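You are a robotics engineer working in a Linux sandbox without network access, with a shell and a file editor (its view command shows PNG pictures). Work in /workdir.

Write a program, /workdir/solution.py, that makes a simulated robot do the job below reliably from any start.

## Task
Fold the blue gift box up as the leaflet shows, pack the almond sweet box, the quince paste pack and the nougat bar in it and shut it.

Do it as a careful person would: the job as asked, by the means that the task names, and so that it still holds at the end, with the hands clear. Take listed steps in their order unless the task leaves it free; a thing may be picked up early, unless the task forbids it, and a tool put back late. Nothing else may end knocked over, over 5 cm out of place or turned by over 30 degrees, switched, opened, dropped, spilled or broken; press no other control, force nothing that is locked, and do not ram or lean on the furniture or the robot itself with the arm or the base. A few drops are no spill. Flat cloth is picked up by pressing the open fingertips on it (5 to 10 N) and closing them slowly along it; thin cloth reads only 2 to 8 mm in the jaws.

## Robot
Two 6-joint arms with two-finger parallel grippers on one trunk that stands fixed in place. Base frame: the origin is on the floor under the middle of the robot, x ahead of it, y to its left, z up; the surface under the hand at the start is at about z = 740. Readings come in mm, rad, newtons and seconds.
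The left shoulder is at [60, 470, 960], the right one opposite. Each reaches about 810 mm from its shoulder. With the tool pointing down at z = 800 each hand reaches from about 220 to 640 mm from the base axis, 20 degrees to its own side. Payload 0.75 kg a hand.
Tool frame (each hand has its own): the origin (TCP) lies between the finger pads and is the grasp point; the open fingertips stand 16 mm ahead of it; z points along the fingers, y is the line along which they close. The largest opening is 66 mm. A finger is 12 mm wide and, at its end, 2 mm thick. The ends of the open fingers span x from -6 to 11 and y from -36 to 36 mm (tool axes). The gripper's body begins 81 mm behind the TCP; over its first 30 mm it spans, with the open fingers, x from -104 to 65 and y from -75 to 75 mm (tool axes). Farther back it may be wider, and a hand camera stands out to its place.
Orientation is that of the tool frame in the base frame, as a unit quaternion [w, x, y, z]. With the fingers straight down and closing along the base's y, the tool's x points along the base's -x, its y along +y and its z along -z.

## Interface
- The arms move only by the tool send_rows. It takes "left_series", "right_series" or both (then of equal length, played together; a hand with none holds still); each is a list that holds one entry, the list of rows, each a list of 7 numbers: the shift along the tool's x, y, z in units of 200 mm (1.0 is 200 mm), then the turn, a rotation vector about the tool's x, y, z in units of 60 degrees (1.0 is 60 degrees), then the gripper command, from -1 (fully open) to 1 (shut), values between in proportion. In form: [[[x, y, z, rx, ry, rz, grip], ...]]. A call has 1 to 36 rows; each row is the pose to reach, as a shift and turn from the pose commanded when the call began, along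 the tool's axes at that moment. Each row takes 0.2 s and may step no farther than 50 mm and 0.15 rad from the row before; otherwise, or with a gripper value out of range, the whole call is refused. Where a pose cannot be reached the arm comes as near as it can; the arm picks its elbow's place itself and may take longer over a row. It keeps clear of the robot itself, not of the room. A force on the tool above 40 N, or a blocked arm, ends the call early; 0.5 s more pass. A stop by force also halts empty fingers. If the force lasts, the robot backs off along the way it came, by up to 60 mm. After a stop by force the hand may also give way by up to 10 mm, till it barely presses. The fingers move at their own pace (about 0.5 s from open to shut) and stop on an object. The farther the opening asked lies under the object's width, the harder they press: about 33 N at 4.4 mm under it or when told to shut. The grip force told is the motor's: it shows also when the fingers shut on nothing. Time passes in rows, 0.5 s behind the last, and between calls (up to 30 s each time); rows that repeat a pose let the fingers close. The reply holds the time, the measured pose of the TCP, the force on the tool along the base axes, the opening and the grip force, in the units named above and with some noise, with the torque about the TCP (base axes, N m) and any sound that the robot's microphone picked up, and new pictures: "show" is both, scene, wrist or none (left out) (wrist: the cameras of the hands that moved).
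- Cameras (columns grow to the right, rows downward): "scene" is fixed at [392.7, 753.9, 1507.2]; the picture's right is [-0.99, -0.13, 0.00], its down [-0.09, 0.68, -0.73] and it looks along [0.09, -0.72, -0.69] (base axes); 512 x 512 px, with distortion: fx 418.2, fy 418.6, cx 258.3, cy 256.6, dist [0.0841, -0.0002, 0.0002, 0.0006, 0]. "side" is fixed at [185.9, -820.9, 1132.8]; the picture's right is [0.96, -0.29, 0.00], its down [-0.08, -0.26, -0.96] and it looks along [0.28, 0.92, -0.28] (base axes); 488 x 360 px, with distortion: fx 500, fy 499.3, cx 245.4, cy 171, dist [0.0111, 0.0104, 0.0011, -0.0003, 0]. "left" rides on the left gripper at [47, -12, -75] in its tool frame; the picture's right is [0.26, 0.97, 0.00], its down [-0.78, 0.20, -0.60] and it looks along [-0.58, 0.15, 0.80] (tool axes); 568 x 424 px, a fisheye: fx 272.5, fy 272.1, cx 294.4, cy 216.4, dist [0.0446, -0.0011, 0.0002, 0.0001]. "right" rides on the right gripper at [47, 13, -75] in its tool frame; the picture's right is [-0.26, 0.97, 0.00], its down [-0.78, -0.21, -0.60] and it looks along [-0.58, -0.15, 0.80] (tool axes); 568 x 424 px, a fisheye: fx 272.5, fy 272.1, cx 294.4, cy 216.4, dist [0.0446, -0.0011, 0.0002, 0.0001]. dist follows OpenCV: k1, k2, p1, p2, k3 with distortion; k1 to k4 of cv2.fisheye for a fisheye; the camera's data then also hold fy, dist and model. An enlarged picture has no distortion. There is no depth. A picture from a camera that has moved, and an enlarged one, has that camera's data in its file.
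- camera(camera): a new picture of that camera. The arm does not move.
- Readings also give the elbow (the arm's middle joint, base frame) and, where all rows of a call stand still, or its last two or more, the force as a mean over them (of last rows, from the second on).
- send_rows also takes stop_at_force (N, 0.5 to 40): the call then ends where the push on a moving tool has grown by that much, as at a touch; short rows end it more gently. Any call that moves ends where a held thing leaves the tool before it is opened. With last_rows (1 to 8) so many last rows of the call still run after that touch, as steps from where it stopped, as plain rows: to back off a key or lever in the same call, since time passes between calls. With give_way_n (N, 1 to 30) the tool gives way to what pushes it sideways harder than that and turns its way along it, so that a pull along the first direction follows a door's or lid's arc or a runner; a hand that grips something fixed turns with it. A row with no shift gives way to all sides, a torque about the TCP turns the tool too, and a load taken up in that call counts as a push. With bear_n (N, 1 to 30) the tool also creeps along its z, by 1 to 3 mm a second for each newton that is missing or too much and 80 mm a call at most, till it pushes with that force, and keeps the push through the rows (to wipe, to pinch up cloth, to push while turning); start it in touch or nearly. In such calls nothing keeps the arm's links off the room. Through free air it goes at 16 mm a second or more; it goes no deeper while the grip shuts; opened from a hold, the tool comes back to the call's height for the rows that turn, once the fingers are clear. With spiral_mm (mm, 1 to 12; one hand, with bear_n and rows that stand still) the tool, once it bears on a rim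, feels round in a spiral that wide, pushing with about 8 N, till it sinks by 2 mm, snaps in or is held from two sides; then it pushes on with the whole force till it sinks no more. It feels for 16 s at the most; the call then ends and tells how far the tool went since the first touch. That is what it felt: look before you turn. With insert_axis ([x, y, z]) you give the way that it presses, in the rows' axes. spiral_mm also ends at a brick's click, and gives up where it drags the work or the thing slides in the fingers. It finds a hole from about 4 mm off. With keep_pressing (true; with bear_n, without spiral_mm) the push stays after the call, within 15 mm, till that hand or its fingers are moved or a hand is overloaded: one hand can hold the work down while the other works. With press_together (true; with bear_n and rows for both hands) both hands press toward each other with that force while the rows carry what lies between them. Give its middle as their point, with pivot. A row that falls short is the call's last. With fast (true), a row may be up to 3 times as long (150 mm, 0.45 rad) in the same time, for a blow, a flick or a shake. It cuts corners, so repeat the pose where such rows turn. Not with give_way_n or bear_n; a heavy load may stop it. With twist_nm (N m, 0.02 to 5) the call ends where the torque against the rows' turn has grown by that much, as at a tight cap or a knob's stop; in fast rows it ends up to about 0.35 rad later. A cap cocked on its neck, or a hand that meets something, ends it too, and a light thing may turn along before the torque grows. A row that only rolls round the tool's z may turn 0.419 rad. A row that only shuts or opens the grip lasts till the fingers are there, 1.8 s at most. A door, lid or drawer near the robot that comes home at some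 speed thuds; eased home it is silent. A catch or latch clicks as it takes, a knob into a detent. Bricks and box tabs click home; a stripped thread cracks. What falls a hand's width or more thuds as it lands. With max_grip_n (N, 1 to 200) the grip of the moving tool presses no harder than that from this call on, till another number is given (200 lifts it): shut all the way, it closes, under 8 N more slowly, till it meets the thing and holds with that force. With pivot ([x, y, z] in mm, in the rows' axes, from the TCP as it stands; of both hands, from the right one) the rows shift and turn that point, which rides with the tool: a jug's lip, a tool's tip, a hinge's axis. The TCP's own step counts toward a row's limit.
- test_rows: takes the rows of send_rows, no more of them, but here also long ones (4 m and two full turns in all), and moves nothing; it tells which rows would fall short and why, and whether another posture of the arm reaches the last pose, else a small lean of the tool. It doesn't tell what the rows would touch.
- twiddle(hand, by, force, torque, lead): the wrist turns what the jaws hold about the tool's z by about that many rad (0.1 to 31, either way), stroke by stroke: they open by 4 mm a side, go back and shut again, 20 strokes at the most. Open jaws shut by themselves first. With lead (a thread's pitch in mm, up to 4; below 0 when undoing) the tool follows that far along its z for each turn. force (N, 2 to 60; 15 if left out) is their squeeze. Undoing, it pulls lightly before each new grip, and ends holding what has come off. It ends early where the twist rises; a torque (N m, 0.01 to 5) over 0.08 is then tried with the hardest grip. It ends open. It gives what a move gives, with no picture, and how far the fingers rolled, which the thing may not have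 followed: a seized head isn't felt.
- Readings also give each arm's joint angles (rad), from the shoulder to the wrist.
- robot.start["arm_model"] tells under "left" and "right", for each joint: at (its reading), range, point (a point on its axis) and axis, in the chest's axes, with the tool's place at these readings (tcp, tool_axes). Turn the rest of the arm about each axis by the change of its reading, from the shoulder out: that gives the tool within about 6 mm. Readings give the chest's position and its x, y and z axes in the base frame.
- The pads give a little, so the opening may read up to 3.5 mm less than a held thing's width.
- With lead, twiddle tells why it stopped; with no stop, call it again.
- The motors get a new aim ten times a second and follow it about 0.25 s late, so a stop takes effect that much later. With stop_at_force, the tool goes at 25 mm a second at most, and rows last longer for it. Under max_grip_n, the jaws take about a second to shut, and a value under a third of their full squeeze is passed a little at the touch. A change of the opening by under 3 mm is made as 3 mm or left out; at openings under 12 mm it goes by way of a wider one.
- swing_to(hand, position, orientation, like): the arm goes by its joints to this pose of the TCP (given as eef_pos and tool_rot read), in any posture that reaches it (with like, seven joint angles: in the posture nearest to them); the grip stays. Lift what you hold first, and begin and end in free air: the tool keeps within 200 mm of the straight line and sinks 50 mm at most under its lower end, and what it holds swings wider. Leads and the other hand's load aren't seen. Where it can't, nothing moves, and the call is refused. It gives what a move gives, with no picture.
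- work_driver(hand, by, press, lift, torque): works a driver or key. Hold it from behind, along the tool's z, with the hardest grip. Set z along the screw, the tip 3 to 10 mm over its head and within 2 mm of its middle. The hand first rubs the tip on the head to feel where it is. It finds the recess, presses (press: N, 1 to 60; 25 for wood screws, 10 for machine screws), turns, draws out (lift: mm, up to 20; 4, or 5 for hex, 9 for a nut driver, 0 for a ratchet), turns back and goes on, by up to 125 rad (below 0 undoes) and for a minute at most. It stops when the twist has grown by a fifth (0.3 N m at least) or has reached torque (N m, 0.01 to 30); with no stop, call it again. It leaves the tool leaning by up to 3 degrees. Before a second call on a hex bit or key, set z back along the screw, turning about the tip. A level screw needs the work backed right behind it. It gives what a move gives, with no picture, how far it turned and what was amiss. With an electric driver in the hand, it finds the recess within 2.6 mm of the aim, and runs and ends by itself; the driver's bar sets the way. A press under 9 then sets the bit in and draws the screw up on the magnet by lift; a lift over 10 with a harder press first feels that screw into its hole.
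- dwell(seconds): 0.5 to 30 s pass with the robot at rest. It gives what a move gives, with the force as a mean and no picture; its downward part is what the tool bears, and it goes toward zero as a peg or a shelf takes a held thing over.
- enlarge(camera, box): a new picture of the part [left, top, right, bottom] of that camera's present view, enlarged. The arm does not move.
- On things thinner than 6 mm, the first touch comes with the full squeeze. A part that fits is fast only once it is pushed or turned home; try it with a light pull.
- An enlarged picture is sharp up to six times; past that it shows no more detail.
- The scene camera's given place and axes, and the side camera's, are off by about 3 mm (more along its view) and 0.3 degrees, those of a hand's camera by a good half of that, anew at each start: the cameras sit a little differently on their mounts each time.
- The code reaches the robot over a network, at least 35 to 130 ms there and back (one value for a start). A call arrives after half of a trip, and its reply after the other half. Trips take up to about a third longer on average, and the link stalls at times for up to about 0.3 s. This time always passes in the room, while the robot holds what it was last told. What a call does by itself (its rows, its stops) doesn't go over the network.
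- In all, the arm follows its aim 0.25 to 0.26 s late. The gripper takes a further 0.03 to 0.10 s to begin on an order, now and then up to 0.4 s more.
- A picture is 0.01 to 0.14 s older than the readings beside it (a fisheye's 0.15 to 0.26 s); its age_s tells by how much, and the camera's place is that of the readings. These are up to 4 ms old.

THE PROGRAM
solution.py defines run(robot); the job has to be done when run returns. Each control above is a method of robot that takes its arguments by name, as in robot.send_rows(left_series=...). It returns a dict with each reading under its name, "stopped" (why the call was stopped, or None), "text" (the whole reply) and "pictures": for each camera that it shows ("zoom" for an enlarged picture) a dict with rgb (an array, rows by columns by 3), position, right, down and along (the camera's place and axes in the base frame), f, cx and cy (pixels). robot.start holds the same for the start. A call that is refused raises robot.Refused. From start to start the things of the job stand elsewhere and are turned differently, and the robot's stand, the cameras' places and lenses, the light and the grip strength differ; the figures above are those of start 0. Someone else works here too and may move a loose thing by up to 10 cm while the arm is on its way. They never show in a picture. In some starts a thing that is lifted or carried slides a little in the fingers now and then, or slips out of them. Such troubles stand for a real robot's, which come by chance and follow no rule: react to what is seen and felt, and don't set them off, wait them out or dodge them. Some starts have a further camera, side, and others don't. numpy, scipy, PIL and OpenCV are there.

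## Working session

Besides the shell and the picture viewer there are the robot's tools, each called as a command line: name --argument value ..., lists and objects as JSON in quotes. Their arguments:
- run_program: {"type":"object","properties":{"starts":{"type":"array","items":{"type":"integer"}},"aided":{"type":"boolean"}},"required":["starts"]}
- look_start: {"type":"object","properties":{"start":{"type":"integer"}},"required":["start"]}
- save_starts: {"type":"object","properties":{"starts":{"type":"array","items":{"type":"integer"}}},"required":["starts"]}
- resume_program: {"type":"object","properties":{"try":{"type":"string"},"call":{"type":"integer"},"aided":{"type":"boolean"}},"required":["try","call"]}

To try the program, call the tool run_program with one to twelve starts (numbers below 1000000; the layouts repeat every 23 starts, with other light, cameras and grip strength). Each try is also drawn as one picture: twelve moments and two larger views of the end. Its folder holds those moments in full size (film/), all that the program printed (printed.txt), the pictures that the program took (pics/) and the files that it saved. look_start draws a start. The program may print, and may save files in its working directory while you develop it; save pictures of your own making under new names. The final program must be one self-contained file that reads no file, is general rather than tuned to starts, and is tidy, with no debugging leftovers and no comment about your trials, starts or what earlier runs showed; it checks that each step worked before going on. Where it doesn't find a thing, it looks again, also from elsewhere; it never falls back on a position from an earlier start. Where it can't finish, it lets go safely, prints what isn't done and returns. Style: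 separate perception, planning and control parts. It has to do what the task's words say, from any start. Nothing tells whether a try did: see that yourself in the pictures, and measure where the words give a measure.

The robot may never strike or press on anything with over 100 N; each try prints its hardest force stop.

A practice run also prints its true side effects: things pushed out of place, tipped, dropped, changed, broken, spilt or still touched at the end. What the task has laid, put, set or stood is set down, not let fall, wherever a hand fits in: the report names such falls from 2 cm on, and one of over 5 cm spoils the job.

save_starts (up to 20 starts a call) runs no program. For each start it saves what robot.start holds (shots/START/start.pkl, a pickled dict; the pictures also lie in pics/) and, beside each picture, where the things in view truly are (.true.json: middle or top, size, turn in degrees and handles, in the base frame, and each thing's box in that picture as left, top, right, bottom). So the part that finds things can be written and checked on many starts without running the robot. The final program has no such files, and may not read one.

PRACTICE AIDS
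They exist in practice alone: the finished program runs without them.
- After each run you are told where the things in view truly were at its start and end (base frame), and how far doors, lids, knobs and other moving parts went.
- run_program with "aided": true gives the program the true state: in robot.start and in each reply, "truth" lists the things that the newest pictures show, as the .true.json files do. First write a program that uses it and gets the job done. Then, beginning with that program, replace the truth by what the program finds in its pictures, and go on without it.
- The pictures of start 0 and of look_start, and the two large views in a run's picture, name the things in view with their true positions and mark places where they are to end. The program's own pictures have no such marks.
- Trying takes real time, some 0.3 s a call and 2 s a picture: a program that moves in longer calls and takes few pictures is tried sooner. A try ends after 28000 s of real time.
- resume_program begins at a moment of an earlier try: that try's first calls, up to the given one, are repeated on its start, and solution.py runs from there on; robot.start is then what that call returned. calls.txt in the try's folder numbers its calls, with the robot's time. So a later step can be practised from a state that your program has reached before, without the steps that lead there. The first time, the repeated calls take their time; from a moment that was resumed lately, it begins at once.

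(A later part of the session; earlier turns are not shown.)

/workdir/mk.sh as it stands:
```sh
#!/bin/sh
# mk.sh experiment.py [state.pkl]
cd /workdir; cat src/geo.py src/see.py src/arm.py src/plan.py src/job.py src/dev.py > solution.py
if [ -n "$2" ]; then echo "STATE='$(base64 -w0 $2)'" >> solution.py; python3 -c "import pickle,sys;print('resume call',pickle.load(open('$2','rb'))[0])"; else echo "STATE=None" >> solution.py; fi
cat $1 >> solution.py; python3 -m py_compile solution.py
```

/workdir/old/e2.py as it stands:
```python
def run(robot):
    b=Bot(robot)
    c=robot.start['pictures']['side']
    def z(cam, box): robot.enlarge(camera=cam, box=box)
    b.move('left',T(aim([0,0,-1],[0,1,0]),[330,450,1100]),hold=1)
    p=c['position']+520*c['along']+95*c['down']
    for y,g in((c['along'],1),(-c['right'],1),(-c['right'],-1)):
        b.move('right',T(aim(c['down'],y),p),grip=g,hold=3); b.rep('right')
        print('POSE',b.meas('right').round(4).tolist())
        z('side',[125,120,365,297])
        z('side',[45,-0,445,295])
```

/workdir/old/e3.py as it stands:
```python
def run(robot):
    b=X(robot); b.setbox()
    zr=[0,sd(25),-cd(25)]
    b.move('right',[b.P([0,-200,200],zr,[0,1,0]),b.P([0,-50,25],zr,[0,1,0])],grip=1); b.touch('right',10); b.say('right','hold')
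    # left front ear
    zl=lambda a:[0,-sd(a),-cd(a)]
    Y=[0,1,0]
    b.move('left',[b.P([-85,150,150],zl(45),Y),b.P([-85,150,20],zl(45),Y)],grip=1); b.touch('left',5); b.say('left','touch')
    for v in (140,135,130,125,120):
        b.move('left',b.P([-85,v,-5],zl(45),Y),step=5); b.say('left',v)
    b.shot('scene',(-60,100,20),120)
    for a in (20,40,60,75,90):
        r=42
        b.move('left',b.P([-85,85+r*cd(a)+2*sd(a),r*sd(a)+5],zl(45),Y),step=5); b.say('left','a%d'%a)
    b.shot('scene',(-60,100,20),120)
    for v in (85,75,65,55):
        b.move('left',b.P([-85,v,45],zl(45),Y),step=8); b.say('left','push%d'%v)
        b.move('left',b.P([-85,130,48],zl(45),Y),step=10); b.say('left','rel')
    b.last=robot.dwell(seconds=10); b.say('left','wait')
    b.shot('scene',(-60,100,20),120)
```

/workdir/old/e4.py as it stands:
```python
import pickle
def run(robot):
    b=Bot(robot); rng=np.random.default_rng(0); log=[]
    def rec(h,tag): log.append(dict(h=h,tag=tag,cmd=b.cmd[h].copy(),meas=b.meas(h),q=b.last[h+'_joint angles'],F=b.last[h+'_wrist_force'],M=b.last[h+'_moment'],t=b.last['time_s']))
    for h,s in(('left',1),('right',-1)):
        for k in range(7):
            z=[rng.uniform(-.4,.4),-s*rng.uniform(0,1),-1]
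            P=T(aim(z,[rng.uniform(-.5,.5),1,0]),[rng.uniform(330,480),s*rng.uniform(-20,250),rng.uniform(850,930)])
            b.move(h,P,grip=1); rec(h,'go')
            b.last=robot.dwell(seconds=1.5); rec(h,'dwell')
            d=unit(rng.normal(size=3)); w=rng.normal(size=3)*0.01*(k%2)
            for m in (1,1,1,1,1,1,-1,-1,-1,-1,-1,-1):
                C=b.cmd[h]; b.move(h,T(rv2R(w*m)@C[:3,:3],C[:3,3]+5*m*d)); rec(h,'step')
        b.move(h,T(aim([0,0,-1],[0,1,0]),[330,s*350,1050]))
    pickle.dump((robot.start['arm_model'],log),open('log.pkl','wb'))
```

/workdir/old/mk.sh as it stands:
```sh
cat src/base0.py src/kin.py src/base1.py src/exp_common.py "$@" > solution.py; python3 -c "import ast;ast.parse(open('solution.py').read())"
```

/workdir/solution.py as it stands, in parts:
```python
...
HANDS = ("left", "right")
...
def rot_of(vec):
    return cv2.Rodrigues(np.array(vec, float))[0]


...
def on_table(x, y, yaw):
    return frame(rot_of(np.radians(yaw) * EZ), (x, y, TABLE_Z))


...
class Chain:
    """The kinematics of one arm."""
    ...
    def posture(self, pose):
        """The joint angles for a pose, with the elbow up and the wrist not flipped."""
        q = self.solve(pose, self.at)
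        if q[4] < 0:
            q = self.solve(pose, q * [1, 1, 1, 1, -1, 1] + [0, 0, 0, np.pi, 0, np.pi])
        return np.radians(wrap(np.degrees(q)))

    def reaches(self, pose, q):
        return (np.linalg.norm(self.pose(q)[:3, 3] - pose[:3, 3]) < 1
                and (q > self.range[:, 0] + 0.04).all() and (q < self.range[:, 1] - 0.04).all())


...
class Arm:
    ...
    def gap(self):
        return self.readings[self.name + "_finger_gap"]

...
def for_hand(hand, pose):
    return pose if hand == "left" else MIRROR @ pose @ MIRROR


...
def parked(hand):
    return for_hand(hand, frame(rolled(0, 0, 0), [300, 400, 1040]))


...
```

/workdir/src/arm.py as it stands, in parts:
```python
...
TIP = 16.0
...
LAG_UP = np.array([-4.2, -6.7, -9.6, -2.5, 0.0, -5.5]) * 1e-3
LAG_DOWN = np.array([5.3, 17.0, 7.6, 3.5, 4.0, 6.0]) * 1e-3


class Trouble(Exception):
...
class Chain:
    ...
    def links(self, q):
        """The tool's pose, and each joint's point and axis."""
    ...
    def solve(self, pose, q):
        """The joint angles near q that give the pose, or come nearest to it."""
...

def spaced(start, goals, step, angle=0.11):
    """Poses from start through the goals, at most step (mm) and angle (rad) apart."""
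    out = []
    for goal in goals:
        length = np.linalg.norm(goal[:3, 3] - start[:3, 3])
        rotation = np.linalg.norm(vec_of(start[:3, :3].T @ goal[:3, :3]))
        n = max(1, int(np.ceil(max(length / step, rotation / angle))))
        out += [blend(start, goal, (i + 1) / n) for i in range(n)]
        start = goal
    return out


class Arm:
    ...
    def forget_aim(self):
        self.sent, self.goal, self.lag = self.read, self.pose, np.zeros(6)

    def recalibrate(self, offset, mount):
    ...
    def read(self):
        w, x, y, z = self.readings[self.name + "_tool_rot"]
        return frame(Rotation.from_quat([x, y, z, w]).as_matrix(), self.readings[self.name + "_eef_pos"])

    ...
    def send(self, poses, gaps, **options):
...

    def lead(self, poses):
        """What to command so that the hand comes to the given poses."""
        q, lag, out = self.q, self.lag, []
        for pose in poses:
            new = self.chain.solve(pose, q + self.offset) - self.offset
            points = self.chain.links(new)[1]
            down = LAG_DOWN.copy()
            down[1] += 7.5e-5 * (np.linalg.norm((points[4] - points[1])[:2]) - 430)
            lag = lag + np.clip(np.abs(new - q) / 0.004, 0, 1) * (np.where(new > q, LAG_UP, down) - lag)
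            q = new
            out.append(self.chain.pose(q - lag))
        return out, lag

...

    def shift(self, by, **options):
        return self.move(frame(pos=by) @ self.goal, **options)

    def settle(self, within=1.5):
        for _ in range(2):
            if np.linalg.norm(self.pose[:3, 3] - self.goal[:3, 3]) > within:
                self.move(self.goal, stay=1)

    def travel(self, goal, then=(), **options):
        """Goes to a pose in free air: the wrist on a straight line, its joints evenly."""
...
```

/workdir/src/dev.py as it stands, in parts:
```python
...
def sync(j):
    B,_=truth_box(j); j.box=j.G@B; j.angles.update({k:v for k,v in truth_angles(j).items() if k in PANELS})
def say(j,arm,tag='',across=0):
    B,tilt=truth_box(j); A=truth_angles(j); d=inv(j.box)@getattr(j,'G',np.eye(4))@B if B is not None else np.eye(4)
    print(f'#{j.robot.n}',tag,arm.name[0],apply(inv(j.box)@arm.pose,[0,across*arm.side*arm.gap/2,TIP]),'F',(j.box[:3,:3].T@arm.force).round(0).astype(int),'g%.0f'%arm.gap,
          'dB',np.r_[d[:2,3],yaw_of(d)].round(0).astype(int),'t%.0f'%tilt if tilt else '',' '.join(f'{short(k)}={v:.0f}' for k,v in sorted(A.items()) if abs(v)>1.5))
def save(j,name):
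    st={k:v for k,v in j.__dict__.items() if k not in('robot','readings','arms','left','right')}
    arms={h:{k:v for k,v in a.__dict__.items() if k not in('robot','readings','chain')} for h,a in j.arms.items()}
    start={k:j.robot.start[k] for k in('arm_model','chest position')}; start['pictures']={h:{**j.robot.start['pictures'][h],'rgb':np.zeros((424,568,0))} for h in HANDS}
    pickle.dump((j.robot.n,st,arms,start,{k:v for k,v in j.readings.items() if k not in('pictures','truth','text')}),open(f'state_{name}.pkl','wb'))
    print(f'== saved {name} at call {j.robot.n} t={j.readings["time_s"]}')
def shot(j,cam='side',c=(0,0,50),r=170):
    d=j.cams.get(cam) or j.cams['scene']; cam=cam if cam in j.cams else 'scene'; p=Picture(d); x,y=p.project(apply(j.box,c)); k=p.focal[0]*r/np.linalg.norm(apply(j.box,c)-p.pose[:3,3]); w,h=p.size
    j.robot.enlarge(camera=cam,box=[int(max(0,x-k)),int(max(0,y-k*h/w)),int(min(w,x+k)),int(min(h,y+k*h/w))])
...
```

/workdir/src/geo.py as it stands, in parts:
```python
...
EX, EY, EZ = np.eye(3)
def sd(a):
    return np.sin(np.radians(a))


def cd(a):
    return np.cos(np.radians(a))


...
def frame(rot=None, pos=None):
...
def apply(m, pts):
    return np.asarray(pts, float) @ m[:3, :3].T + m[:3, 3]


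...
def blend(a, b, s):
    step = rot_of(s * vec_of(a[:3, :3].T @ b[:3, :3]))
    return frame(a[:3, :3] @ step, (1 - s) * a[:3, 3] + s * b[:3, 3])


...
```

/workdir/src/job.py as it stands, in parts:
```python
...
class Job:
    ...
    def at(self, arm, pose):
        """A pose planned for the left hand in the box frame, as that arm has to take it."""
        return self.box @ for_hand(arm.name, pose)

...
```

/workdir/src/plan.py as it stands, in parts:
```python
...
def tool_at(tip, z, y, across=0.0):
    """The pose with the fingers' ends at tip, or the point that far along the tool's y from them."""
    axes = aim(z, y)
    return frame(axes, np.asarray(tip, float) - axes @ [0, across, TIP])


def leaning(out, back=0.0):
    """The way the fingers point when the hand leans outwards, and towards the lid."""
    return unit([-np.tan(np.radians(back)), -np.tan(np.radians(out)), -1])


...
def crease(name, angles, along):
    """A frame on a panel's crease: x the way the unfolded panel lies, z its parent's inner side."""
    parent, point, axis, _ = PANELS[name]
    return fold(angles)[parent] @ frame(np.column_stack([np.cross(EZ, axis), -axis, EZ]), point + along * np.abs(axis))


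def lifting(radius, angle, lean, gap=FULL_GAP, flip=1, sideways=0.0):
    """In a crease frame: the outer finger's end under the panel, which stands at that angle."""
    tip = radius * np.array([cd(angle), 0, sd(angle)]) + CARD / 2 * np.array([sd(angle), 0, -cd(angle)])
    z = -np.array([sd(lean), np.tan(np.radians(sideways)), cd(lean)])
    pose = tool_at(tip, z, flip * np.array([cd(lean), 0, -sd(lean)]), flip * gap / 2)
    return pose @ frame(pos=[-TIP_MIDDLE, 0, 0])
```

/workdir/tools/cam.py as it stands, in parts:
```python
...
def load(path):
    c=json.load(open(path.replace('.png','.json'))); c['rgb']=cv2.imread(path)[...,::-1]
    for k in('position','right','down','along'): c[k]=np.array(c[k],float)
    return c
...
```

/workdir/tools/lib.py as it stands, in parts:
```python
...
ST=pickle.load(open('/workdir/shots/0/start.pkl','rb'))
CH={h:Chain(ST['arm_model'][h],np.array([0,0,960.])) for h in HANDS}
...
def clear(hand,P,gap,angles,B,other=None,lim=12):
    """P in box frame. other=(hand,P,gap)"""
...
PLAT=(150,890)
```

```bash
cd /workdir && cat x/e2.py x/e3.py; ls runs view start0/pics; cat runs/018_start0/printed.txt | head -50
```

```text
def experiment(j):
    if STATE is None:
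        j.survey(); B,_=truth_box(j); j.G=j.box@inv(B); note('truth',B[:2,3],yaw_of(B))
        for a in j.arms.values(): print(a.name,np.degrees(a.offset),a.mount[:3,3])
        save(j,'survey')
    L,R=j.left,j.right
    P=j.at(R,tool_at([-30,40,3],leaning(30,-8),[1,0,0]))
    R.travel(frame(pos=[0,0,60])@P,then=[frame(pos=[0,0,5])@P],gap=0); say(j,R,'above')
    R.press(12); say(j,R,'press'); sync(j)
    C=j.box@crease('left wing',{},186)
    def O(r,a,lean=45,dz=0): return frame(pos=[0,0,dz])@C@lifting(r,a,lean)
    L.travel(O(60,0,dz=50),then=[O(60,0,dz=8)]); L.settle(); say(j,L,'above',1)
    L.move(O(59,0,dz=0),step=4,free=False); say(j,L,'down',1)
    L.move(O(48,0,dz=0),step=3,free=False); say(j,L,'in',1)
    save(j,'in')
    for r,a in((47,5),(46,12),(43,25),(36,40)):
        L.move(O(r,a),step=3,free=False); say(j,L,f'{a}',1)
    shot(j,c=(120,50,30))
    L.move([C@lifting(r,45,45,g) for r,g in((30,66),(25,50),(25,34),(25,18),(25,3))],gap=[66,50,34,18,0],stay=3,free=False); say(j,L,'grip')
    save(j,'grip')
    for th,al,w in((15,15,52),(35,35,60),(60,35,65),(80,35,70),(100,35,70),(120,35,70),(140,35,70)):
        A={'back':th,'lid':al-th,'left wing':w}
        if L.move(j.box@crease('left wing',A,186)@lifting(25,w,90-w,3),step=8,free=False): break
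        say(j,L,f'{th}/{al-th}')
    shot(j,c=(50,50,50)); save(j,'over')
    for th,al,w in((115,35,70),(90,35,70)):
        A={'back':th,'lid':al-th,'left wing':w}
        L.move(j.box@crease('left wing',A,186)@lifting(25,w,90-w,3),step=8,free=False); say(j,L,f'{th}/{al-th}')
    L.jaws(66); L.move(L.goal@frame(pos=[0,0,-60])); say(j,L,'free'); shot(j,c=(50,50,50))
def experiment(j):
    L,R=j.left,j.right
    say(j,R,'air'); R.press(5,rows=3); say(j,R,'air down?')
    ax=(R.pose[:3,:3].T@EY).tolist()
    R.send([R.sent]*3,[66]*3,bear_n=5,insert_axis=ax); R.forget_aim(); say(j,R,'air +y?'); print(j.readings['text'][:300])
    P=j.at(R,tool_at([-30,40,7],leaning(30,-8),[1,0,0]))
    R.travel(frame(pos=[0,0,60])@P,then=[frame(pos=[0,0,4])@P],gap=0); say(j,R,'above')
    R.press(20,rows=10); say(j,R,'press'); sync(j)
    C=j.box@crease('left wing',{},186)
    def O(r,a,lean=45,dz=0): return frame(pos=[0,0,dz])@C@lifting(r,a,lean)
    L.travel(O(60,0,dz=50),then=[O(60,0,dz=8)]); L.settle(); say(j,L,'above',1)
    L.move(O(59,0,dz=0),step=4,free=False); say(j,L,'down',1)
    save(j,'down')
    L.move(O(48,0,dz=0),step=3,free=False); say(j,L,'in',1)
    L.move(O(40,0,dz=0),step=3,free=False); say(j,L,'in',1)
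    for r,a in((38,4),(37,8),(36,16),(35,28),(32,40)):
        L.move(O(r,a),step=1.5,free=False); say(j,L,f'{a}',1)
    print([short(t['name'].replace('blue gift box ','')) for t in j.robot.last['truth']])
    shot(j,'scene',c=(120,50,30)); save(j,'pried')
runs:
003_start0
004_start0
005_start0
006_start0
007_start0
008_start0
009_start0
010_start0
011_start0
012_start0
013_start0
014_start0
014_start18
015_start0
015_start18
016_start0
016_start7
017_start0
018_start0
019_start0

start0/pics:
000_left.json
000_left.png
000_right.json
000_right.png
000_scene.json
000_scene.png
000_side.json
000_side.png

view:
a.png
b.png
calib0.pkl
fit_015_start0_left_0.png
fit_015_start0_left_9.png
fit_015_start0_right_0.png
fit_015_start0_right_9.png
fit_015_start18_left_0.png
fit_015_start18_left_9.png
fit_015_start18_right_0.png
fit_015_start18_right_9.png
rect_raw.png
#47 air r [ -85.8 -527.3  280.5] F [2 2 0] g66 dB [0 0 0]  
#48 air down? r [ -84.9 -527.8  277.5] F [4 1 2] g66 dB [0 0 0]  
#49 air +y? r [ -85.7 -522.2  276.2] F [ 2 -1  1] g66 dB [0 0 0]  
time_s: 81.2
left_eef_pos: [299.1, 400.4, 1037.3]
left_tool_rot: [-0.007, 0.0, 1.0, -0.005]
left_wrist_force: [0.4, -1.3, -0.3]
left_mean force: [0.64, -0.19, -0.17]
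left_moment: [-0.02, -0.04, 0.07]
left_finger_gap: 66.0
left_grasp_force: 0.0
left_joint angles: [0.272, -0.353, 0.0, 2.007, 0.014, 1.
#50 above r [-32.2 -41.1   9. ] F [-5 -7  6] g0 dB [ 1  4 -1]  
#51 press r [-25.8 -30.3   8.7] F [ -6 -11  20] g0 dB [ 8 15 -1]  
#52 above l [189.6 137.    8.7] F [-7  0  2] g66 dB [0 0 0]  
#53 down l [188.6 136.8   1.8] F [-8  3  6] g66 dB [0 0 0]  
== saved down at call 53 t=93.2
#54 in l [191.1 135.9   1.9] F [-7  5  8] g66 dB [0 0 0]  
#55 in l [192.9 125.2   2. ] F [-7  4  4] g66 dB [ 4 -1 -2]  
#56 4 l [190.3 122.4   2. ] F [2 2 0] g66 dB [ 5 -1 -3]  
#57 8 l [190.8 119.9   4.9] F [ 2  1 -2] g66 dB [ 5 -1 -3]  
#58 16 l [189.4 112.1  11.1] F [ 2  0 -4] g66 dB [ 6 -1 -3]  
#59 28 l [188.  108.9  16.5] F [ 2  0 -4] g66 dB [ 6 -1 -3]  
#60 40 l [189.9 103.6  22.4] F [-1  0 -3] g66 dB [ 6 -1 -3]  
['BGB', 'ASB', 'inside', 'QPP', 'NB', 'LLW', 'FW', 'RFE', 'ROW', 'LBE', 'RWT', 'lid', 'BW', 'RBE', 'TF', 'RIW']
== saved pried at call 61 t=102.7
```

View /workdir/start0/pics/000_scene.png

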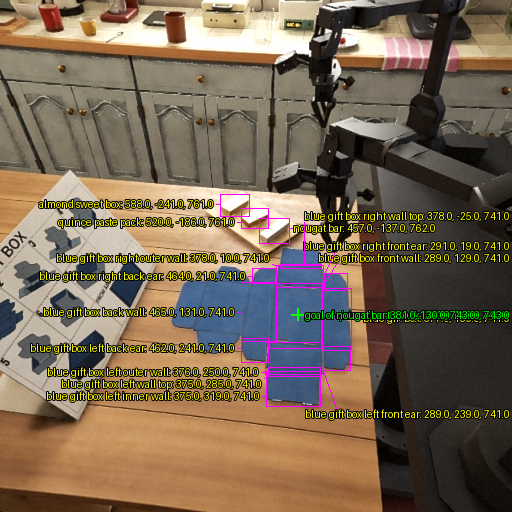

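View /workdir/start0/pics/000_left.png

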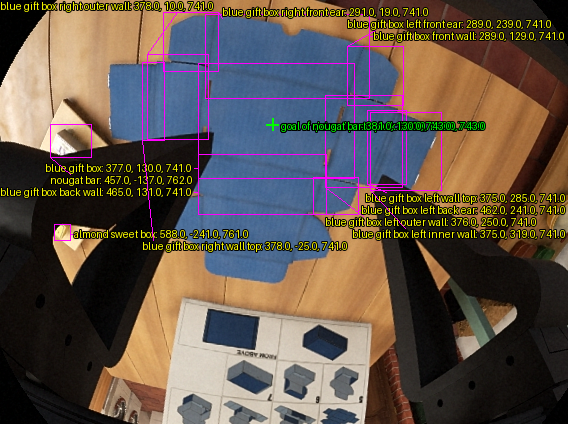

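```bash
cd /workdir && cat tools/layouts.py | head -30; python3 -c "
exec(open('tools/lib.py').read())
print(np.degrees(CH['left'].range).T, np.degrees(CH['right'].range).T)
"; cat x/e4.py; cat shots/0/pics/000_scene.true.json | head -c 1200
```

```text
import sys,pickle; sys.path.insert(0,'src')
from geo import *
ims=[]
for s in range(23):
    st=pickle.load(open(f'shots/{s}/start.pkl','rb')); p=Picture(st['pictures']['scene'])
    X,Y=np.meshgrid(np.arange(950,50,-3.),np.arange(650,-500,-3.),indexing='ij')
    px=p.project(np.stack([X,Y,0*X+740],-1)); im=p.sample(p.rgb,px)[...,::-1].copy(); im[~p.holds(px,0)]=0
    for x in(200,400,600,800): cv2.line(im,(0,(950-x)//3),(8,(950-x)//3),(0,255,255))
    cv2.line(im,(650//3,0),(650//3,300),(0,255,255))
    cv2.putText(im,str(s)+(' S' if 'side' in st['pictures'] else ''),(5,20),0,.7,(0,255,0),2); ims.append(im)
ims.append(0*ims[0]); ims.append(0*ims[0])
cv2.imwrite('view/a.png',np.vstack([np.hstack(ims[i:i+5]) for i in range(0,25,5)]))
[[-175. -104.    2. -175. -105. -175.]
 [ 175.   70.  178.  175.  126.  175.]] [[-175. -104.    2. -175. -105. -175.]
 [ 175.   70.  178.  175.  126.  175.]]
def experiment(j):
    L,R=j.left,j.right; log=[]; rng=np.random.default_rng(0)
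    def rec(a,k,other=None):
        rows=[[0,0,0,0,0,0,1.]]*3
        j.readings.update(j.robot.send_rows(**{a.name+'_series':[rows]}))
        log.append((a.name,k,a.sent.copy(),a.read,a.q,np.array(j.readings[a.name+'_mean force']),np.array(j.readings[a.name+'_moment'])))
    for k,(a,tip,z) in enumerate(((L,[0,270,8],leaning(35,10)),(R,[-110,190,8],leaning(20,0)))):
        P=j.at(a,tool_at(tip,z,[1,0,0])); a.travel(frame(pos=[0,0,60])@P,then=[P],gap=0); S=a.sent.copy()
        for d in ([0,0,10,0,0,0],[0,0,-4,4,0,0],[0,0,-14,0,0,0],[5,0,-14,0,0,5],[0,6,-14,0,0,-5],[-5,-6,-14,3,0,0],[0,0,-20,0,3,0],[0,0,8,-3,-3,0]):
            Q=frame(rot_of(np.array(d[3:])/100)@S[:3,:3],S[:3,3]+d[:3]); a.send([blend(a.sent,Q,.5),Q],[0,0]); rec(a,k)
        if a is L: a.shift([0,0,60])
    R.send([frame(pos=[0,0,-16])@S]*2,[0,0]); rec(R,2); say(j,R,'plain')
    z=[[[0,0,0,0,0,0,1.]]*4]
    for both in (1,1,0,0):
        j.readings.update(j.robot.send_rows(left_series=[[[0,0,-.01*i,0,0,0,1.] for i in range(4)]],**({'right_series':z} if both else {}))); say(j,R,f'both={both}')
    pickle.dump(log,open('log.pkl','wb'))
{"time_s": 0.0, "things": [{"name": "blue gift box", "centre": [377.0, 130.0, 741.0], "size": [176.0, 113.0, 3.0], "yaw": -90.0, "tilt": 0, "foot_top_z": [740.0, 743.0], "box": [269, 283, 322, 348]}, {"name": "almond sweet box", "centre": [588.0, -241.0, 761.0], "size": [80.0, 45.0, 18.0], "yaw": -126.0, "tilt": 0, "foot_top_z": [752.0, 770.0], "box": [220, 194, 249, 216]}, {"name": "blue gift box inside", "top": [381.0, 130.0, 743.0], "size": [132.0, 86.0], "yaw": -90.0}, {"name": "quince paste pack", "centre": [520.0, -186.0, 761.0], "size": [70.0, 40.0, 18.0], "yaw": -135.0, "tilt": 0, "foot_top_z": [752.0, 770.0], "box": [241, 208, 268, 228]}, {"name": "nougat bar", "centre":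 [457.0, -137.0, 762.0], "size": [95.0, 30.0, 20.0], "yaw": -125.0, "tilt": 0, "foot_top_z": [752.0, 772.0], "box": [259, 218, 289, 243]}, {"name": "blue gift box front wall", "centre": [289.0, 129.0, 741.0], "moves": "turns", "axis": [-0.01, 1.0, 0.0], "pivot": [320.0, 130.0, 741.0], "now": 0.0, "shut_open": [90.0, 0.0], "box": [321, 288, 351, 350]}, {"name": "blue gift box left front ear", "centre": [289.0, 239.0, 741.0], "handles": [[293.0, 259.0, 741.0]], "moves": "turns", "axis": [1.0, 0.01, 0.0], "piv
```

```bash
cd /workdir && python3 tools/layouts.py && python3 -c "
import cv2; i=cv2.imread('view/a.png'); print(i.shape); cv2.imwrite('view/a.png',cv2.resize(i,None,fx=.8,fy=.8,interpolation=cv2.INTER_AREA))"; python3 -c "
import json
for t in json.load(open('/workdir/shots/0/pics/000_scene.true.json'))['things']:
    print(t['name'][-22:],t.get('shut_open'),t.get('handles'),[k for k in t if k not in('name','centre','moves','axis','pivot','now','shut_open','box','handles')])"
```

```text
(1500, 1920, 3)
blue gift box None None ['size', 'yaw', 'tilt', 'foot_top_z']
almond sweet box None None ['size', 'yaw', 'tilt', 'foot_top_z']
blue gift box inside None None ['top', 'size', 'yaw']
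quince paste pack None None ['size', 'yaw', 'tilt', 'foot_top_z']
nougat bar None None ['size', 'yaw', 'tilt', 'foot_top_z']
ue gift box front wall [90.0, 0.0] None []
ift box left front ear [90.0, 0.0] [[293.0, 259.0, 741.0]] []
ft box left outer wall [90.0, 0.0] None []
ft box right front ear [90.0, 0.0] [[295.0, 0.0, 741.0]] []
lue gift box back wall [90.0, 0.0] None []
t box right outer wall [90.0, 0.0] None []
gift box left wall top [90.0, 0.0] None []
gift box left back ear [90.0, 0.0] [[458.0, 260.0, 741.0]] []
ift box right wall top [90.0, 0.0] None []
ift box right back ear [90.0, 0.0] [[460.0, 1.0, 741.0]] []
ft box left inner wall [90.0, 0.0] [[375.0, 342.0, 741.0]] []
```

View /workdir/view/a.png

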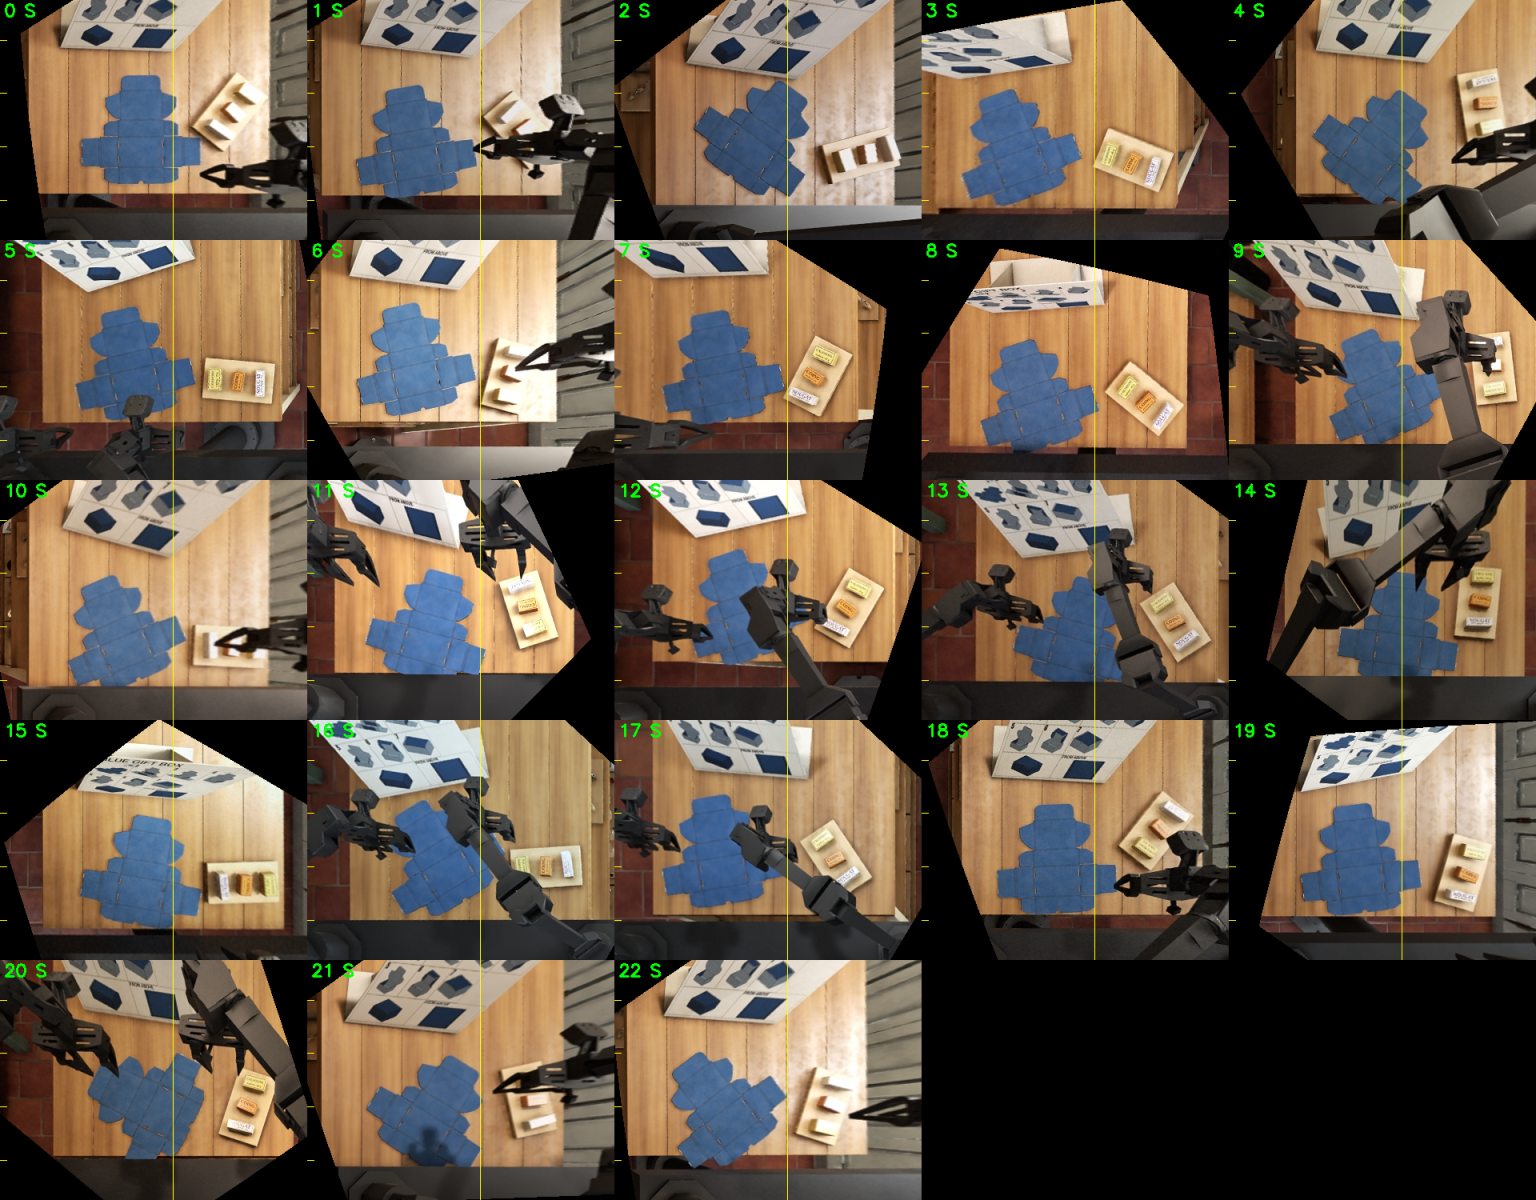

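```bash
cd /workdir && python3 - <<'E'
import re
s=open('src/arm.py').read()
s=s.replace('''LAG_DOWN = np.array([5.3, 17.0, 7.6, 3.5, 4.0, 6.0]) * 1e-3
''','''LAG_DOWN = np.array([5.3, 17.0, 7.6, 3.5, 4.0, 6.0]) * 1e-3
STIFFNESS = np.array([90, 170, 200, 60, 90, 30]) * 1e3  # of the joints, N mm / rad
''')
a=s.index('    def lead(self'); b=s.index('    def shift(self')
s=s[:a]+'''    def lead(self, poses, pushes):
        """What to command so that the hand comes to the given poses and pushes so hard there."""
        q, lag, out = self.q, self.lag, []
        for pose, push in zip(poses, pushes):
            new = self.chain.solve(pose, q + self.offset) - self.offset
            _, points, axes = self.chain.links(new)
            down = LAG_DOWN.copy()
            down[1] += 7.5e-5 * (np.linalg.norm((points[4] - points[1])[:2]) - 430)
            bend = np.cross(axes, apply(pose, TIP * EZ) - points) @ push / STIFFNESS
            way = new + bend - q - (self.bend if not out else last)
            lag = lag + np.clip(np.abs(way) / 0.004, 0, 1) * (np.where(way > 0, LAG_UP, down) - lag)
            q, last = new, bend
            out.append(self.chain.pose(q + bend - lag))
        return out, lag, last

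    def move(self, goals, step=35, gap=None, push=None, free=True, stay=0, **options):
        """Goes along straight lines through the goals. Returns why it was stopped, or None.

        gap is the opening of the jaws and push the force of the fingertips, each one in all or
        one for each goal; free says that the hand ends in free air, so that its readings tell
        what was last commanded.
        """
        goals = [goals] if isinstance(goals, np.ndarray) else list(goals)
        widths = np.broadcast_to(self.asked_gap if gap is None else gap, len(goals))
        forces = np.broadcast_to(0.0 if push is None else push, (len(goals), 3))
        poses, gaps, pushes = [], [], []
        for goal, width, force in zip(goals, widths, forces):
            start, before = (poses[-1], pushes[-1]) if poses else (self.goal, self.push)
            part = spaced(start, [goal], step, least=int(np.linalg.norm(force - before) / 3))
            poses += part
            gaps += [width] * len(part)
            pushes += list(np.linspace(before, force, len(part) + 1)[1:])
        for series in (poses, gaps, pushes):
            series += series[-1:] * stay
        while poses:
            count = min(len(poses), 30)
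            while True:
                led, lag, bend = self.lead(poses[:count], pushes)
                parts = [spaced(a, [b], 48, 0.145) for a, b in zip([self.sent] + led, led)]
                if sum(map(len, parts)) <= 36:
                    break
                count -= 3
            self.asked_gap = gaps[count - 1]
            stopped = self.send(sum(parts, []), [g for g, part in zip(gaps, parts) for _ in part], **options)
            if stopped:
                self.forget_aim()
                return stopped
            self.goal, self.push, self.lag, self.bend = poses[count - 1], pushes[count - 1], lag, bend
            if free and push is None:
                self.sent = blend(self.sent, self.chain.pose(self.q - lag), 0.7)
            poses, gaps, pushes = poses[count:], gaps[count:], pushes[count:]
        return None

'''+s[b:]
s=s.replace("def spaced(start, goals, step, angle=0.11):","def spaced(start, goals, step, angle=0.11, least=1):").replace("n = max(1, int(np.ceil(","n = max(1, least, int(np.ceil(")
s=s.replace('''        self.sent, self.goal, self.lag = self.read, self.pose, np.zeros(6)
''','''        self.sent, self.goal, self.push = self.read, self.pose, np.zeros(3)
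        self.lag, self.bend = np.zeros(6), np.zeros(6)
''')
open('src/arm.py','w').write(s)
E
cat > x/e5.py <<'E'
def hold(j,arm,uv,out,back,f=18):
    P=j.at(arm,tool_at([*uv,4],leaning(out,back),[1,0,0]))
    arm.travel(frame(pos=[0,0,60])@P,then=[frame(pos=[0,0,6])@P],gap=0)
    arm.move([P,P],push=[[0,0,-2],[0,0,-f]],step=3); say(j,arm,'hold'); sync(j)
def pry(j,arm,name,along,L,lean,N=7,angles=(4,10,20,35,50),flip=1):
    C=j.box@crease(name,j.angles,along); X,Z=C[:3,0],C[:3,2]
    def O(r,a,dz=0): return frame(pos=[0,0,dz])@C@lifting(r,a,lean,flip=flip)
    arm.travel(O(L+8,0,50),then=[O(L+8,0,8)],gap=66); arm.settle()
    arm.move(O(L+7,0,1),push=-3*Z,step=3); say(j,arm,'down',1)
    arm.move([O(L,0,1)]*2,push=[-3*X-2*Z,-N*X-1*Z],step=3); say(j,arm,'in',1)
    for a in angles:
        arm.move(O(L,a,1),push=-N*(cd(a)*X+sd(a)*Z)+1.5*(cd(a)*Z-sd(a)*X),step=2.5); say(j,arm,f'{a}',1)
    return O
def experiment(j):
    L,R=j.left,j.right
    hold(j,R,(108,0),32,-18)
    O=pry(j,L,'left wing',182,53.8,15)
    L.move([O(60,55),O(75,40),O(70,20,40)],step=8); shot(j,'scene',c=(120,50,30)); say(j,L,'off',1); save(j,'pried')
E
sh mk.sh x/e5.py runs/017_start0/state_survey.pkl
```

```text
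resume call 47
```

resume_program --try "017_start0" --call 47 --aided true

```text
start 0: the program ran to its end; ended at 79 s after 0 calls; force stops 0; side effects: none; picture: runs/020_start0/film.png
truly, at the start (base frame, mm): blue gift box middle [377.0, 130.0, 741.0], turned -90.0 degrees; almond sweet box middle [588.0, -241.0, 761.0], turned -126.0 degrees; blue gift box inside top [381.0, 130.0, 743.0], turned -90.0 degrees; quince paste pack middle [520.0, -186.0, 761.0], turned -135.0 degrees; nougat bar middle [457.0, -137.0, 762.0], turned -125.0 degrees; blue gift box front wall middle [289.0, 129.0, 741.0], turned to 0.0 degrees (shut 90.0, open 0.0); blue gift box left front ear middle [289.0, 239.0, 741.0], turned to -0.0 degrees (shut 90.0, open 0.0); blue gift box left outer wall middle [376.0, 250.0, 741.0], turned to -0.0 degrees (shut 90.0, open 0.0); blue gift box right front ear middle [291.0, 19.0, 741.0], turned to -0.0 degrees (shut 90.0, open 0.0); blue gift box back wall middle [465.0, 131.0, 741.0], turned to -0.0 degrees (shut 90.0, open 0.0); blue gift box right outer wall middle [378.0, 10.0, 741.0], turned to -0.0 degrees (shut 90.0, open 0.0); blue gift box left wall top middle [375.0, 285.0, 741.0], turned to 0.0 degrees (shut 90.0, open 0.0); blue gift box left back ear middle [462.0, 241.0, 741.0], turned to 0.0 degrees (shut 90.0, open 0.0); blue gift box right wall top middle [378.0, -25.0, 741.0], turned to 0.0 degrees (shut 90.0, open 0.0); blue gift box right back ear middle [464.0, 21.0, 741.0], turned to 0.0 degrees (shut 90.0, open 0.0); blue gift box left inner wall middle [375.0, 319.0, 741.0], turned to 0.0 degrees (shut 90.0, open 0.0)
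truly, at the end (base frame, mm): blue gift box middle [377.0, 130.0, 741.0], turned -90.0 degrees; almond sweet box middle [588.0, -241.0, 761.0], turned -126.0 degrees; blue gift box inside top [381.0, 130.0, 743.0], turned -90.0 degrees; quince paste pack middle [520.0, -186.0, 761.0], turned -135.0 degrees; nougat bar middle [457.0, -137.0, 762.0], turned -125.0 degrees; blue gift box left inner wall middle [375.0, 319.0, 741.0], turned to 0.0 degrees (shut 90.0, open 0.0); blue gift box left wall top middle [375.0, 285.0, 741.0], turned to 0.0 degrees (shut 90.0, open 0.0); blue gift box left front ear middle [289.0, 239.0, 741.0], turned to -0.0 degrees (shut 90.0, open 0.0); blue gift box left outer wall middle [376.0, 250.0, 741.0], turned to -0.0 degrees (shut 90.0, open 0.0); blue gift box left back ear middle [462.0, 241.0, 741.0], turned to 0.0 degrees (shut 90.0, open 0.0); blue gift box front wall middle [289.0, 129.0, 741.0], turned to 0.0 degrees (shut 90.0, open 0.0); sweets board middle [524.0, -190.0, 746.0], turned -129.0 degrees; blue gift box left lid wing middle [551.0, 232.0, 741.0], turned to 0.0 degrees (shut 90.0, open 0.0); blue gift box back wall middle [465.0, 131.0, 741.0], turned to -0.0 degrees (shut 90.0, open 0.0)
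truly, parts that move: blue gift box front wall turns from 90 (shut) to 0 (open) degrees: 0 at the start, 0 to 0 on the way, 0 at the end; blue gift box left front ear turns from 90 (shut) to 0 (open) degrees: -0 at the start, -0 to -0 on the way, -0 at the end; blue gift box left outer wall turns from 90 (shut) to 0 (open) degrees: -0 at the start, -0 to -0 on the way, -0 at the end; blue gift box right front ear turns from 90 (shut) to 0 (open) degrees: -0 at the start, -0 to -0 on the way, -0 at the end; blue gift box back wall turns from 90 (shut) to 0 (open) degrees: -0 at the start, -0 to -0 on the way, -0 at the end; blue gift box right outer wall turns from 90 (shut) to 0 (open) degrees: -0 at the start, -0 to -0 on the way, -0 at the end; blue gift box left wall top turns from 90 (shut) to 0 (open) degrees: 0 at the start, 0 to 0 on the way, 0 at the end; blue gift box left back ear turns from 90 (shut) to 0 (open) degrees: 0 at the start, 0 to 0 on the way, 0 at the end
Traceback (most recent call last):
  File "solution.py", line 747, in run
    try: experiment(j)
         ~~~~~~~~~~^^^
  File "solution.py", line 765, in experiment
    hold(j,R,(108,0),32,-18)
    ~~~~^^^^^^^^^^^^^^^^^^^^
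  File "solution.py", line 752, in hold
    arm.travel(frame(pos=[0,0,60])@P,then=[frame(pos=[0,0,6])@P],gap=0)
    ~~~~~~~~~~^^^^^^^^^^^^^^^^^^^^^^^^^^^^^^^^^^^^^^^^^^^^^^^^^^^^^^^^^
  File "solution.py", line 562, in travel
    raise Trouble(f"the {self.name} arm does not reach where it has to go")
<run_path>.Trouble: the right arm does not reach where it has to go
```

```bash
cd /workdir && cat > tools/dry.py <<'E'
"""kinematic dry run of solution.py (dev only): reach, limits, table/platform/hand clearance"""
import pickle,sys,os,base64
exec(open('/workdir/tools/lib.py').read())
from scipy.spatial import cKDTree
ns={'__name__':'sol'}; exec(compile(open('/workdir/solution.py').read(),'solution.py','exec'),ns)
class Mock:
    class Refused(Exception): pass
    def __init__(s):
        s.start=dict(ST); s.t=0; s.n=0
        if ns.get('STATE'):
            _,st,arms,start,rd=pickle.loads(base64.b64decode(ns['STATE'])); s.start.update(rd); s.start.update({k:v for k,v in start.items() if k!='pictures'}); s.off={h:arms[h]['offset'] for h in HANDS}
        else: s.off={h:np.zeros(6) for h in HANDS}
        s.ch={h:Chain(s.start['arm_model'][h],np.array(s.start['chest position'])) for h in HANDS}
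        s.q={h:np.array(s.start[h+'_joint angles'])[[0,1,3,4,5,6]] for h in HANDS}; s.cmd={h:s.ch[h].pose(s.q[h]) for h in HANDS}; s.gap={h:66 for h in HANDS}
        s.start.pop('truth',None); s.worst={}
    def out(s):
        o={'time_s':s.t,'stopped':None,'text':'','pictures':ST['pictures']}
        for h in HANDS:
            P=s.ch[h].pose(s.q[h]); o[h+'_eef_pos']=P[:3,3]; o[h+'_tool_rot']=np.roll(Rotation.from_matrix(P[:3,:3]).as_quat(),1)
            o[h+'_joint angles']=np.insert(s.q[h],2,0); o[h+'_finger_gap']=s.gap[h]; o[h+'_wrist_force']=[0,0,0]; o[h+'_grasp_force']=0
        return o
    def body(s,h):
        P,pts,_=s.ch[h].links(s.q[h]+s.off[h]); G={k:apply(P,v[::3]) for k,v in parts(s.gap[h],h).items()}
        G['fore']=np.array([pts[2]*a+pts[4]*(1-a) for a in np.linspace(0,1,15)]); return G
    def send_rows(s,**kw):
        s.n+=1; bad={}
        def flag(k,v):
            bad[k]=min(bad.get(k,1e9),v)
        for h in HANDS:
            if h+'_series' not in kw: continue
            rows=kw[h+'_series'][0]; assert len(rows)<=36; base=s.cmd[h]; o=s.body('left' if h=='right' else 'right'); tr={k:cKDTree(v) for k,v in o.items()}
            for r in rows:
                P=base@frame(rot_of(np.array(r[3:6])*np.pi/3),np.array(r[:3])*200); q=s.ch[h].solve(P,s.q[h]); s.gap[h]=(1-r[6])*33
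                if not s.ch[h].reaches(P,q): flag(h+' UNREACH q%s'%np.degrees(q).round(-1).astype(int),0)
                if np.abs(q-s.q[h]).max()>.45: flag(h+' jump J5=%d'%np.degrees(q[4]).round(-1),-np.degrees(np.abs(q-s.q[h]).max()))
                s.q[h]=q; s.cmd[h]=P; s.t+=.2
                for k,X in s.body(h).items():
                    rr=32 if k=='fore' else 0
                    if k[:2] not in('f+','f-') and X[:,2].min()-rr<752: flag(f'{h} {k}/table',X[:,2].min()-rr-740)
                    d=np.hypot(np.maximum(X[:,0]-PLAT[0],0),np.maximum(X[:,2]-PLAT[1],0)).min()-rr
                    if d<25: flag(f'{h} {k}/plat',d)
                    for k2,t in tr.items():
                        d=t.query(X)[0].min()-rr-(32 if k2=='fore' else 0)
                        if d<25: flag(f'{h} {k}/other {k2}',d)
        s.t+=.5
        if bad: print('   DRY',' | '.join(f'{k} {v:.0f}' for k,v in list(bad.items())[:5]))
        return s.out()
    def __getattr__(s,k): return lambda **kw: s.out()
os.makedirs('/tmp/dry',exist_ok=True); os.chdir('/tmp/dry')
ns['sync']=lambda j,**k:None
if '-v' not in sys.argv: ns['say']=lambda j,arm,tag='',*a,**k:print(tag,end='; ')
ns['run'](Mock())
E
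sed -i 's/hold(j,R,(108,0),32,-18)/hold(j,R,(108,60),30,-18)/' x/e5.py; sh mk.sh x/e5.py runs/017_start0/state_survey.pkl; python3 tools/dry.py
```

```text
resume call 47
   DRY right rail/table -7 | right cam/table -13 | right UNREACH q[ 50  70  50  10  40 -50] 0
hold; down; in; 4; 10; 20; 35; 50; off; == saved pried at call 61 t=23.29999999999997
```

```bash
cd /workdir && python3 - <<'E'
exec(open('tools/lib.py').read())
B=on_table(377,130,0)
for y in ([1,0,0],[-1,0,0],[0,1,0]):
  for dz in (0,60):
    P=for_hand('right',tool_at([108,60,4+dz],leaning(30,-18),y)); print(y,clear('right',P,0,{},B))
print(np.degrees(CH['right'].posture(parked('right'))),np.degrees(CH['right'].at))
E
head -c 1500 solution.py >/dev/null; grep -n "STIFF" solution.py | head
```

```text
[1, 0, 0] q[ 50  63  50  10  34 -43] r571 f+/table -1 f-/table -0
[1, 0, 0] q[ 50  57  51   9  40 -41] r570 
[-1, 0, 0] q[ 50  63  50  11  34 137] r571 f+/table 2 f-/table 2
[-1, 0, 0] q[ 50  57  51   9  40 139] r570 
[0, 1, 0] q[50 63 50 11 34 38] r571 f+/table 1 f-/table 1
[0, 1, 0] q[50 57 51  9 40 40] r570 
[ 16.3 -20.5 114.7   0.   85.8  16.2] [40.4  6.8 81.4  0.  93.1 40.2]
376:STIFFNESS = np.array([90, 170, 200, 60, 90, 30]) * 1e3  # of the joints, N mm / rad
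505:            bend = np.cross(axes, apply(pose, TIP * EZ) - points) @ push / STIFFNESS
```

```bash
cd /workdir && python3 - <<'E'
exec(open('tools/lib.py').read())
log=pickle.load(open('runs/019_start0/log.pkl','rb'))
np.set_printoptions(precision=1,suppress=True,linewidth=220)
for name,k,sent,read,q,F,M in log:
    c=CH[name]; qc=c.solve(sent,q); P,pts,ax=c.links(q)
    tau=-(np.cross(ax,P[:3,3]-pts)@F/1000+ax@M)
    print(name[0],k,'d',(sent-read)[:3,3],'F',F,'dq',((qc-q)*1000).round().astype(int),'tau',tau)
E
```

```text
l 0 d [3.6 3.2 3.9] F [ 0.1 -0.4 -4.1] dq [ -5 -16   0  -6  -7  10] tau [-0.1 -1.2 -0.3  0.2  0.5  0. ]
l 0 d [-1.  -0.1 -3.3] F [-2.7 -0.2  2.2] dq [  5   6   1  -7 -11  11] tau [-0.2  0.1 -0.9  0.2 -0.7  0. ]
l 0 d [ -0.7  -0.9 -11.4] F [-9.7  4.4 25.8] dq [  9  30  -3   4 -29  -9] tau [ 1.   6.1 -1.3  0.2 -3.2 -0.1]
l 0 d [  4.   -1.  -11.3] F [-12.2   7.4  26.7] dq [ 12  24  -1  21 -51  -1] tau [ 1.4  5.8 -2.3  1.  -3.6  0. ]
l 0 d [ -1.    4.9 -11.3] F [-8.7 -0.8 22.3] dq [ -3  21   5  -7 -41  -5] tau [-0.6  5.2 -1.5 -0.4 -3.4 -0.1]
l 0 d [ -5.5  -6.1 -11.8] F [-3.5  7.6 23.1] dq [ 26  25  10   3 -36   4] tau [ 2.   6.4  1.2  0.2 -2.   0. ]
l 0 d [ -1.6  -0.9 -17.4] F [-13.5   5.3  34.8] dq [ 13  42  -2   4 -49  -8] tau [ 1.1  8.1 -2.   0.2 -4.7 -0.2]
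l 0 d [-0.5  1.8  2.6] F [ 4.1  0.9 -4.1] dq [ -6 -14  12   3  -7  -9] tau [ 0.6 -0.4  1.3 -0.2  1.1 -0. ]
r 1 d [-1.8  1.3  5.2] F [ 2.   2.2 -3.9] dq [  6 -15   9   2  -6   3] tau [ 0.4 -1.1  0.3  0.1  0.5  0. ]
r 1 d [-1.6 -5.  -5.5] F [0.8 1.7 2.6] dq [ -4   8  10  16  -2 -17] tau [-0.   1.5  1.4 -0.1  0.4 -0. ]
r 1 d [ -2.   -5.5 -15. ] F [ -7.2 -12.7  22.5] dq [  1  33   1  -8 -12   6] tau [-0.2  7.1 -0.9 -0.1 -1.7 -0.1]
r 1 d [  2.8  -5.6 -14.9] F [ -9.  -13.6  23.9] dq [-11  36  -1  18 -16 -30] tau [-0.8  7.4 -1.3 -0.2 -2.1 -0.1]
r 1 d [ -3.   -0.5 -15.2] F [ -7.7 -19.   31.3] dq [ 11  36   3   3 -41   4] tau [ 0.6  9.6 -1.5  0.2 -2.7  0. ]
r 1 d [ -6.8 -11.3 -15.1] F [-0.2 -0.9 16. ] dq [ -1  24  22  18  -4 -29] tau [ 0.1  6.9  3.3 -0.2  0.4  0. ]
r 1 d [ -3.   -5.3 -20.9] F [-10.1 -19.8  32.2] dq [  2  50  -4   8 -16 -11] tau [ 0.1  9.9 -1.8 -0.  -2.7 -0.1]
r 1 d [-3.8 -0.3  5.2] F [ 3.3  4.2 -3.8] dq [  4 -18  14  18  -1 -17] tau [ 0.4 -0.6  1.4  0.1  0.9  0. ]
r 2 d [ -2.3  -5.5 -17.1] F [ -5.7 -13.   29.5] dq [  2  36   9  15 -31 -19] tau [ 0.2 10.   0.6 -0.  -1.7  0. ]
```

```bash
cd /workdir && sed -i 's/STIFFNESS = np.array(\[90, 170, 200, 60, 90, 30\])/STIFFNESS = np.array([80, 180, 180, 60, 80, 30])/' src/arm.py && sed -i 's/hold(j,R,(108,60),30,-18)/hold(j,R,(105,65),33,-22)/' x/e5.py; python3 - <<'E'
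s=open('/workdir/tools/dry.py').read()
s=s.replace("ns['sync']=","ns['STIFFNESS']=ns['STIFFNESS']*(1 if '-k' in sys.argv else 1e6)\nns['sync']=")
open('/workdir/tools/dry.py','w').write(s)
E
sh mk.sh x/e5.py runs/017_start0/state_survey.pkl; python3 tools/dry.py;  python3 tools/dry.py -k
```

```text
resume call 47
hold; down; in; 4; 10; 20; 35; 50; off; == saved pried at call 61 t=23.29999999999997
   DRY right cam/table -18 | right rail/table -11
hold; down; in; 4; 10; 20; 35; 50; off; == saved pried at call 61 t=23.29999999999997
```

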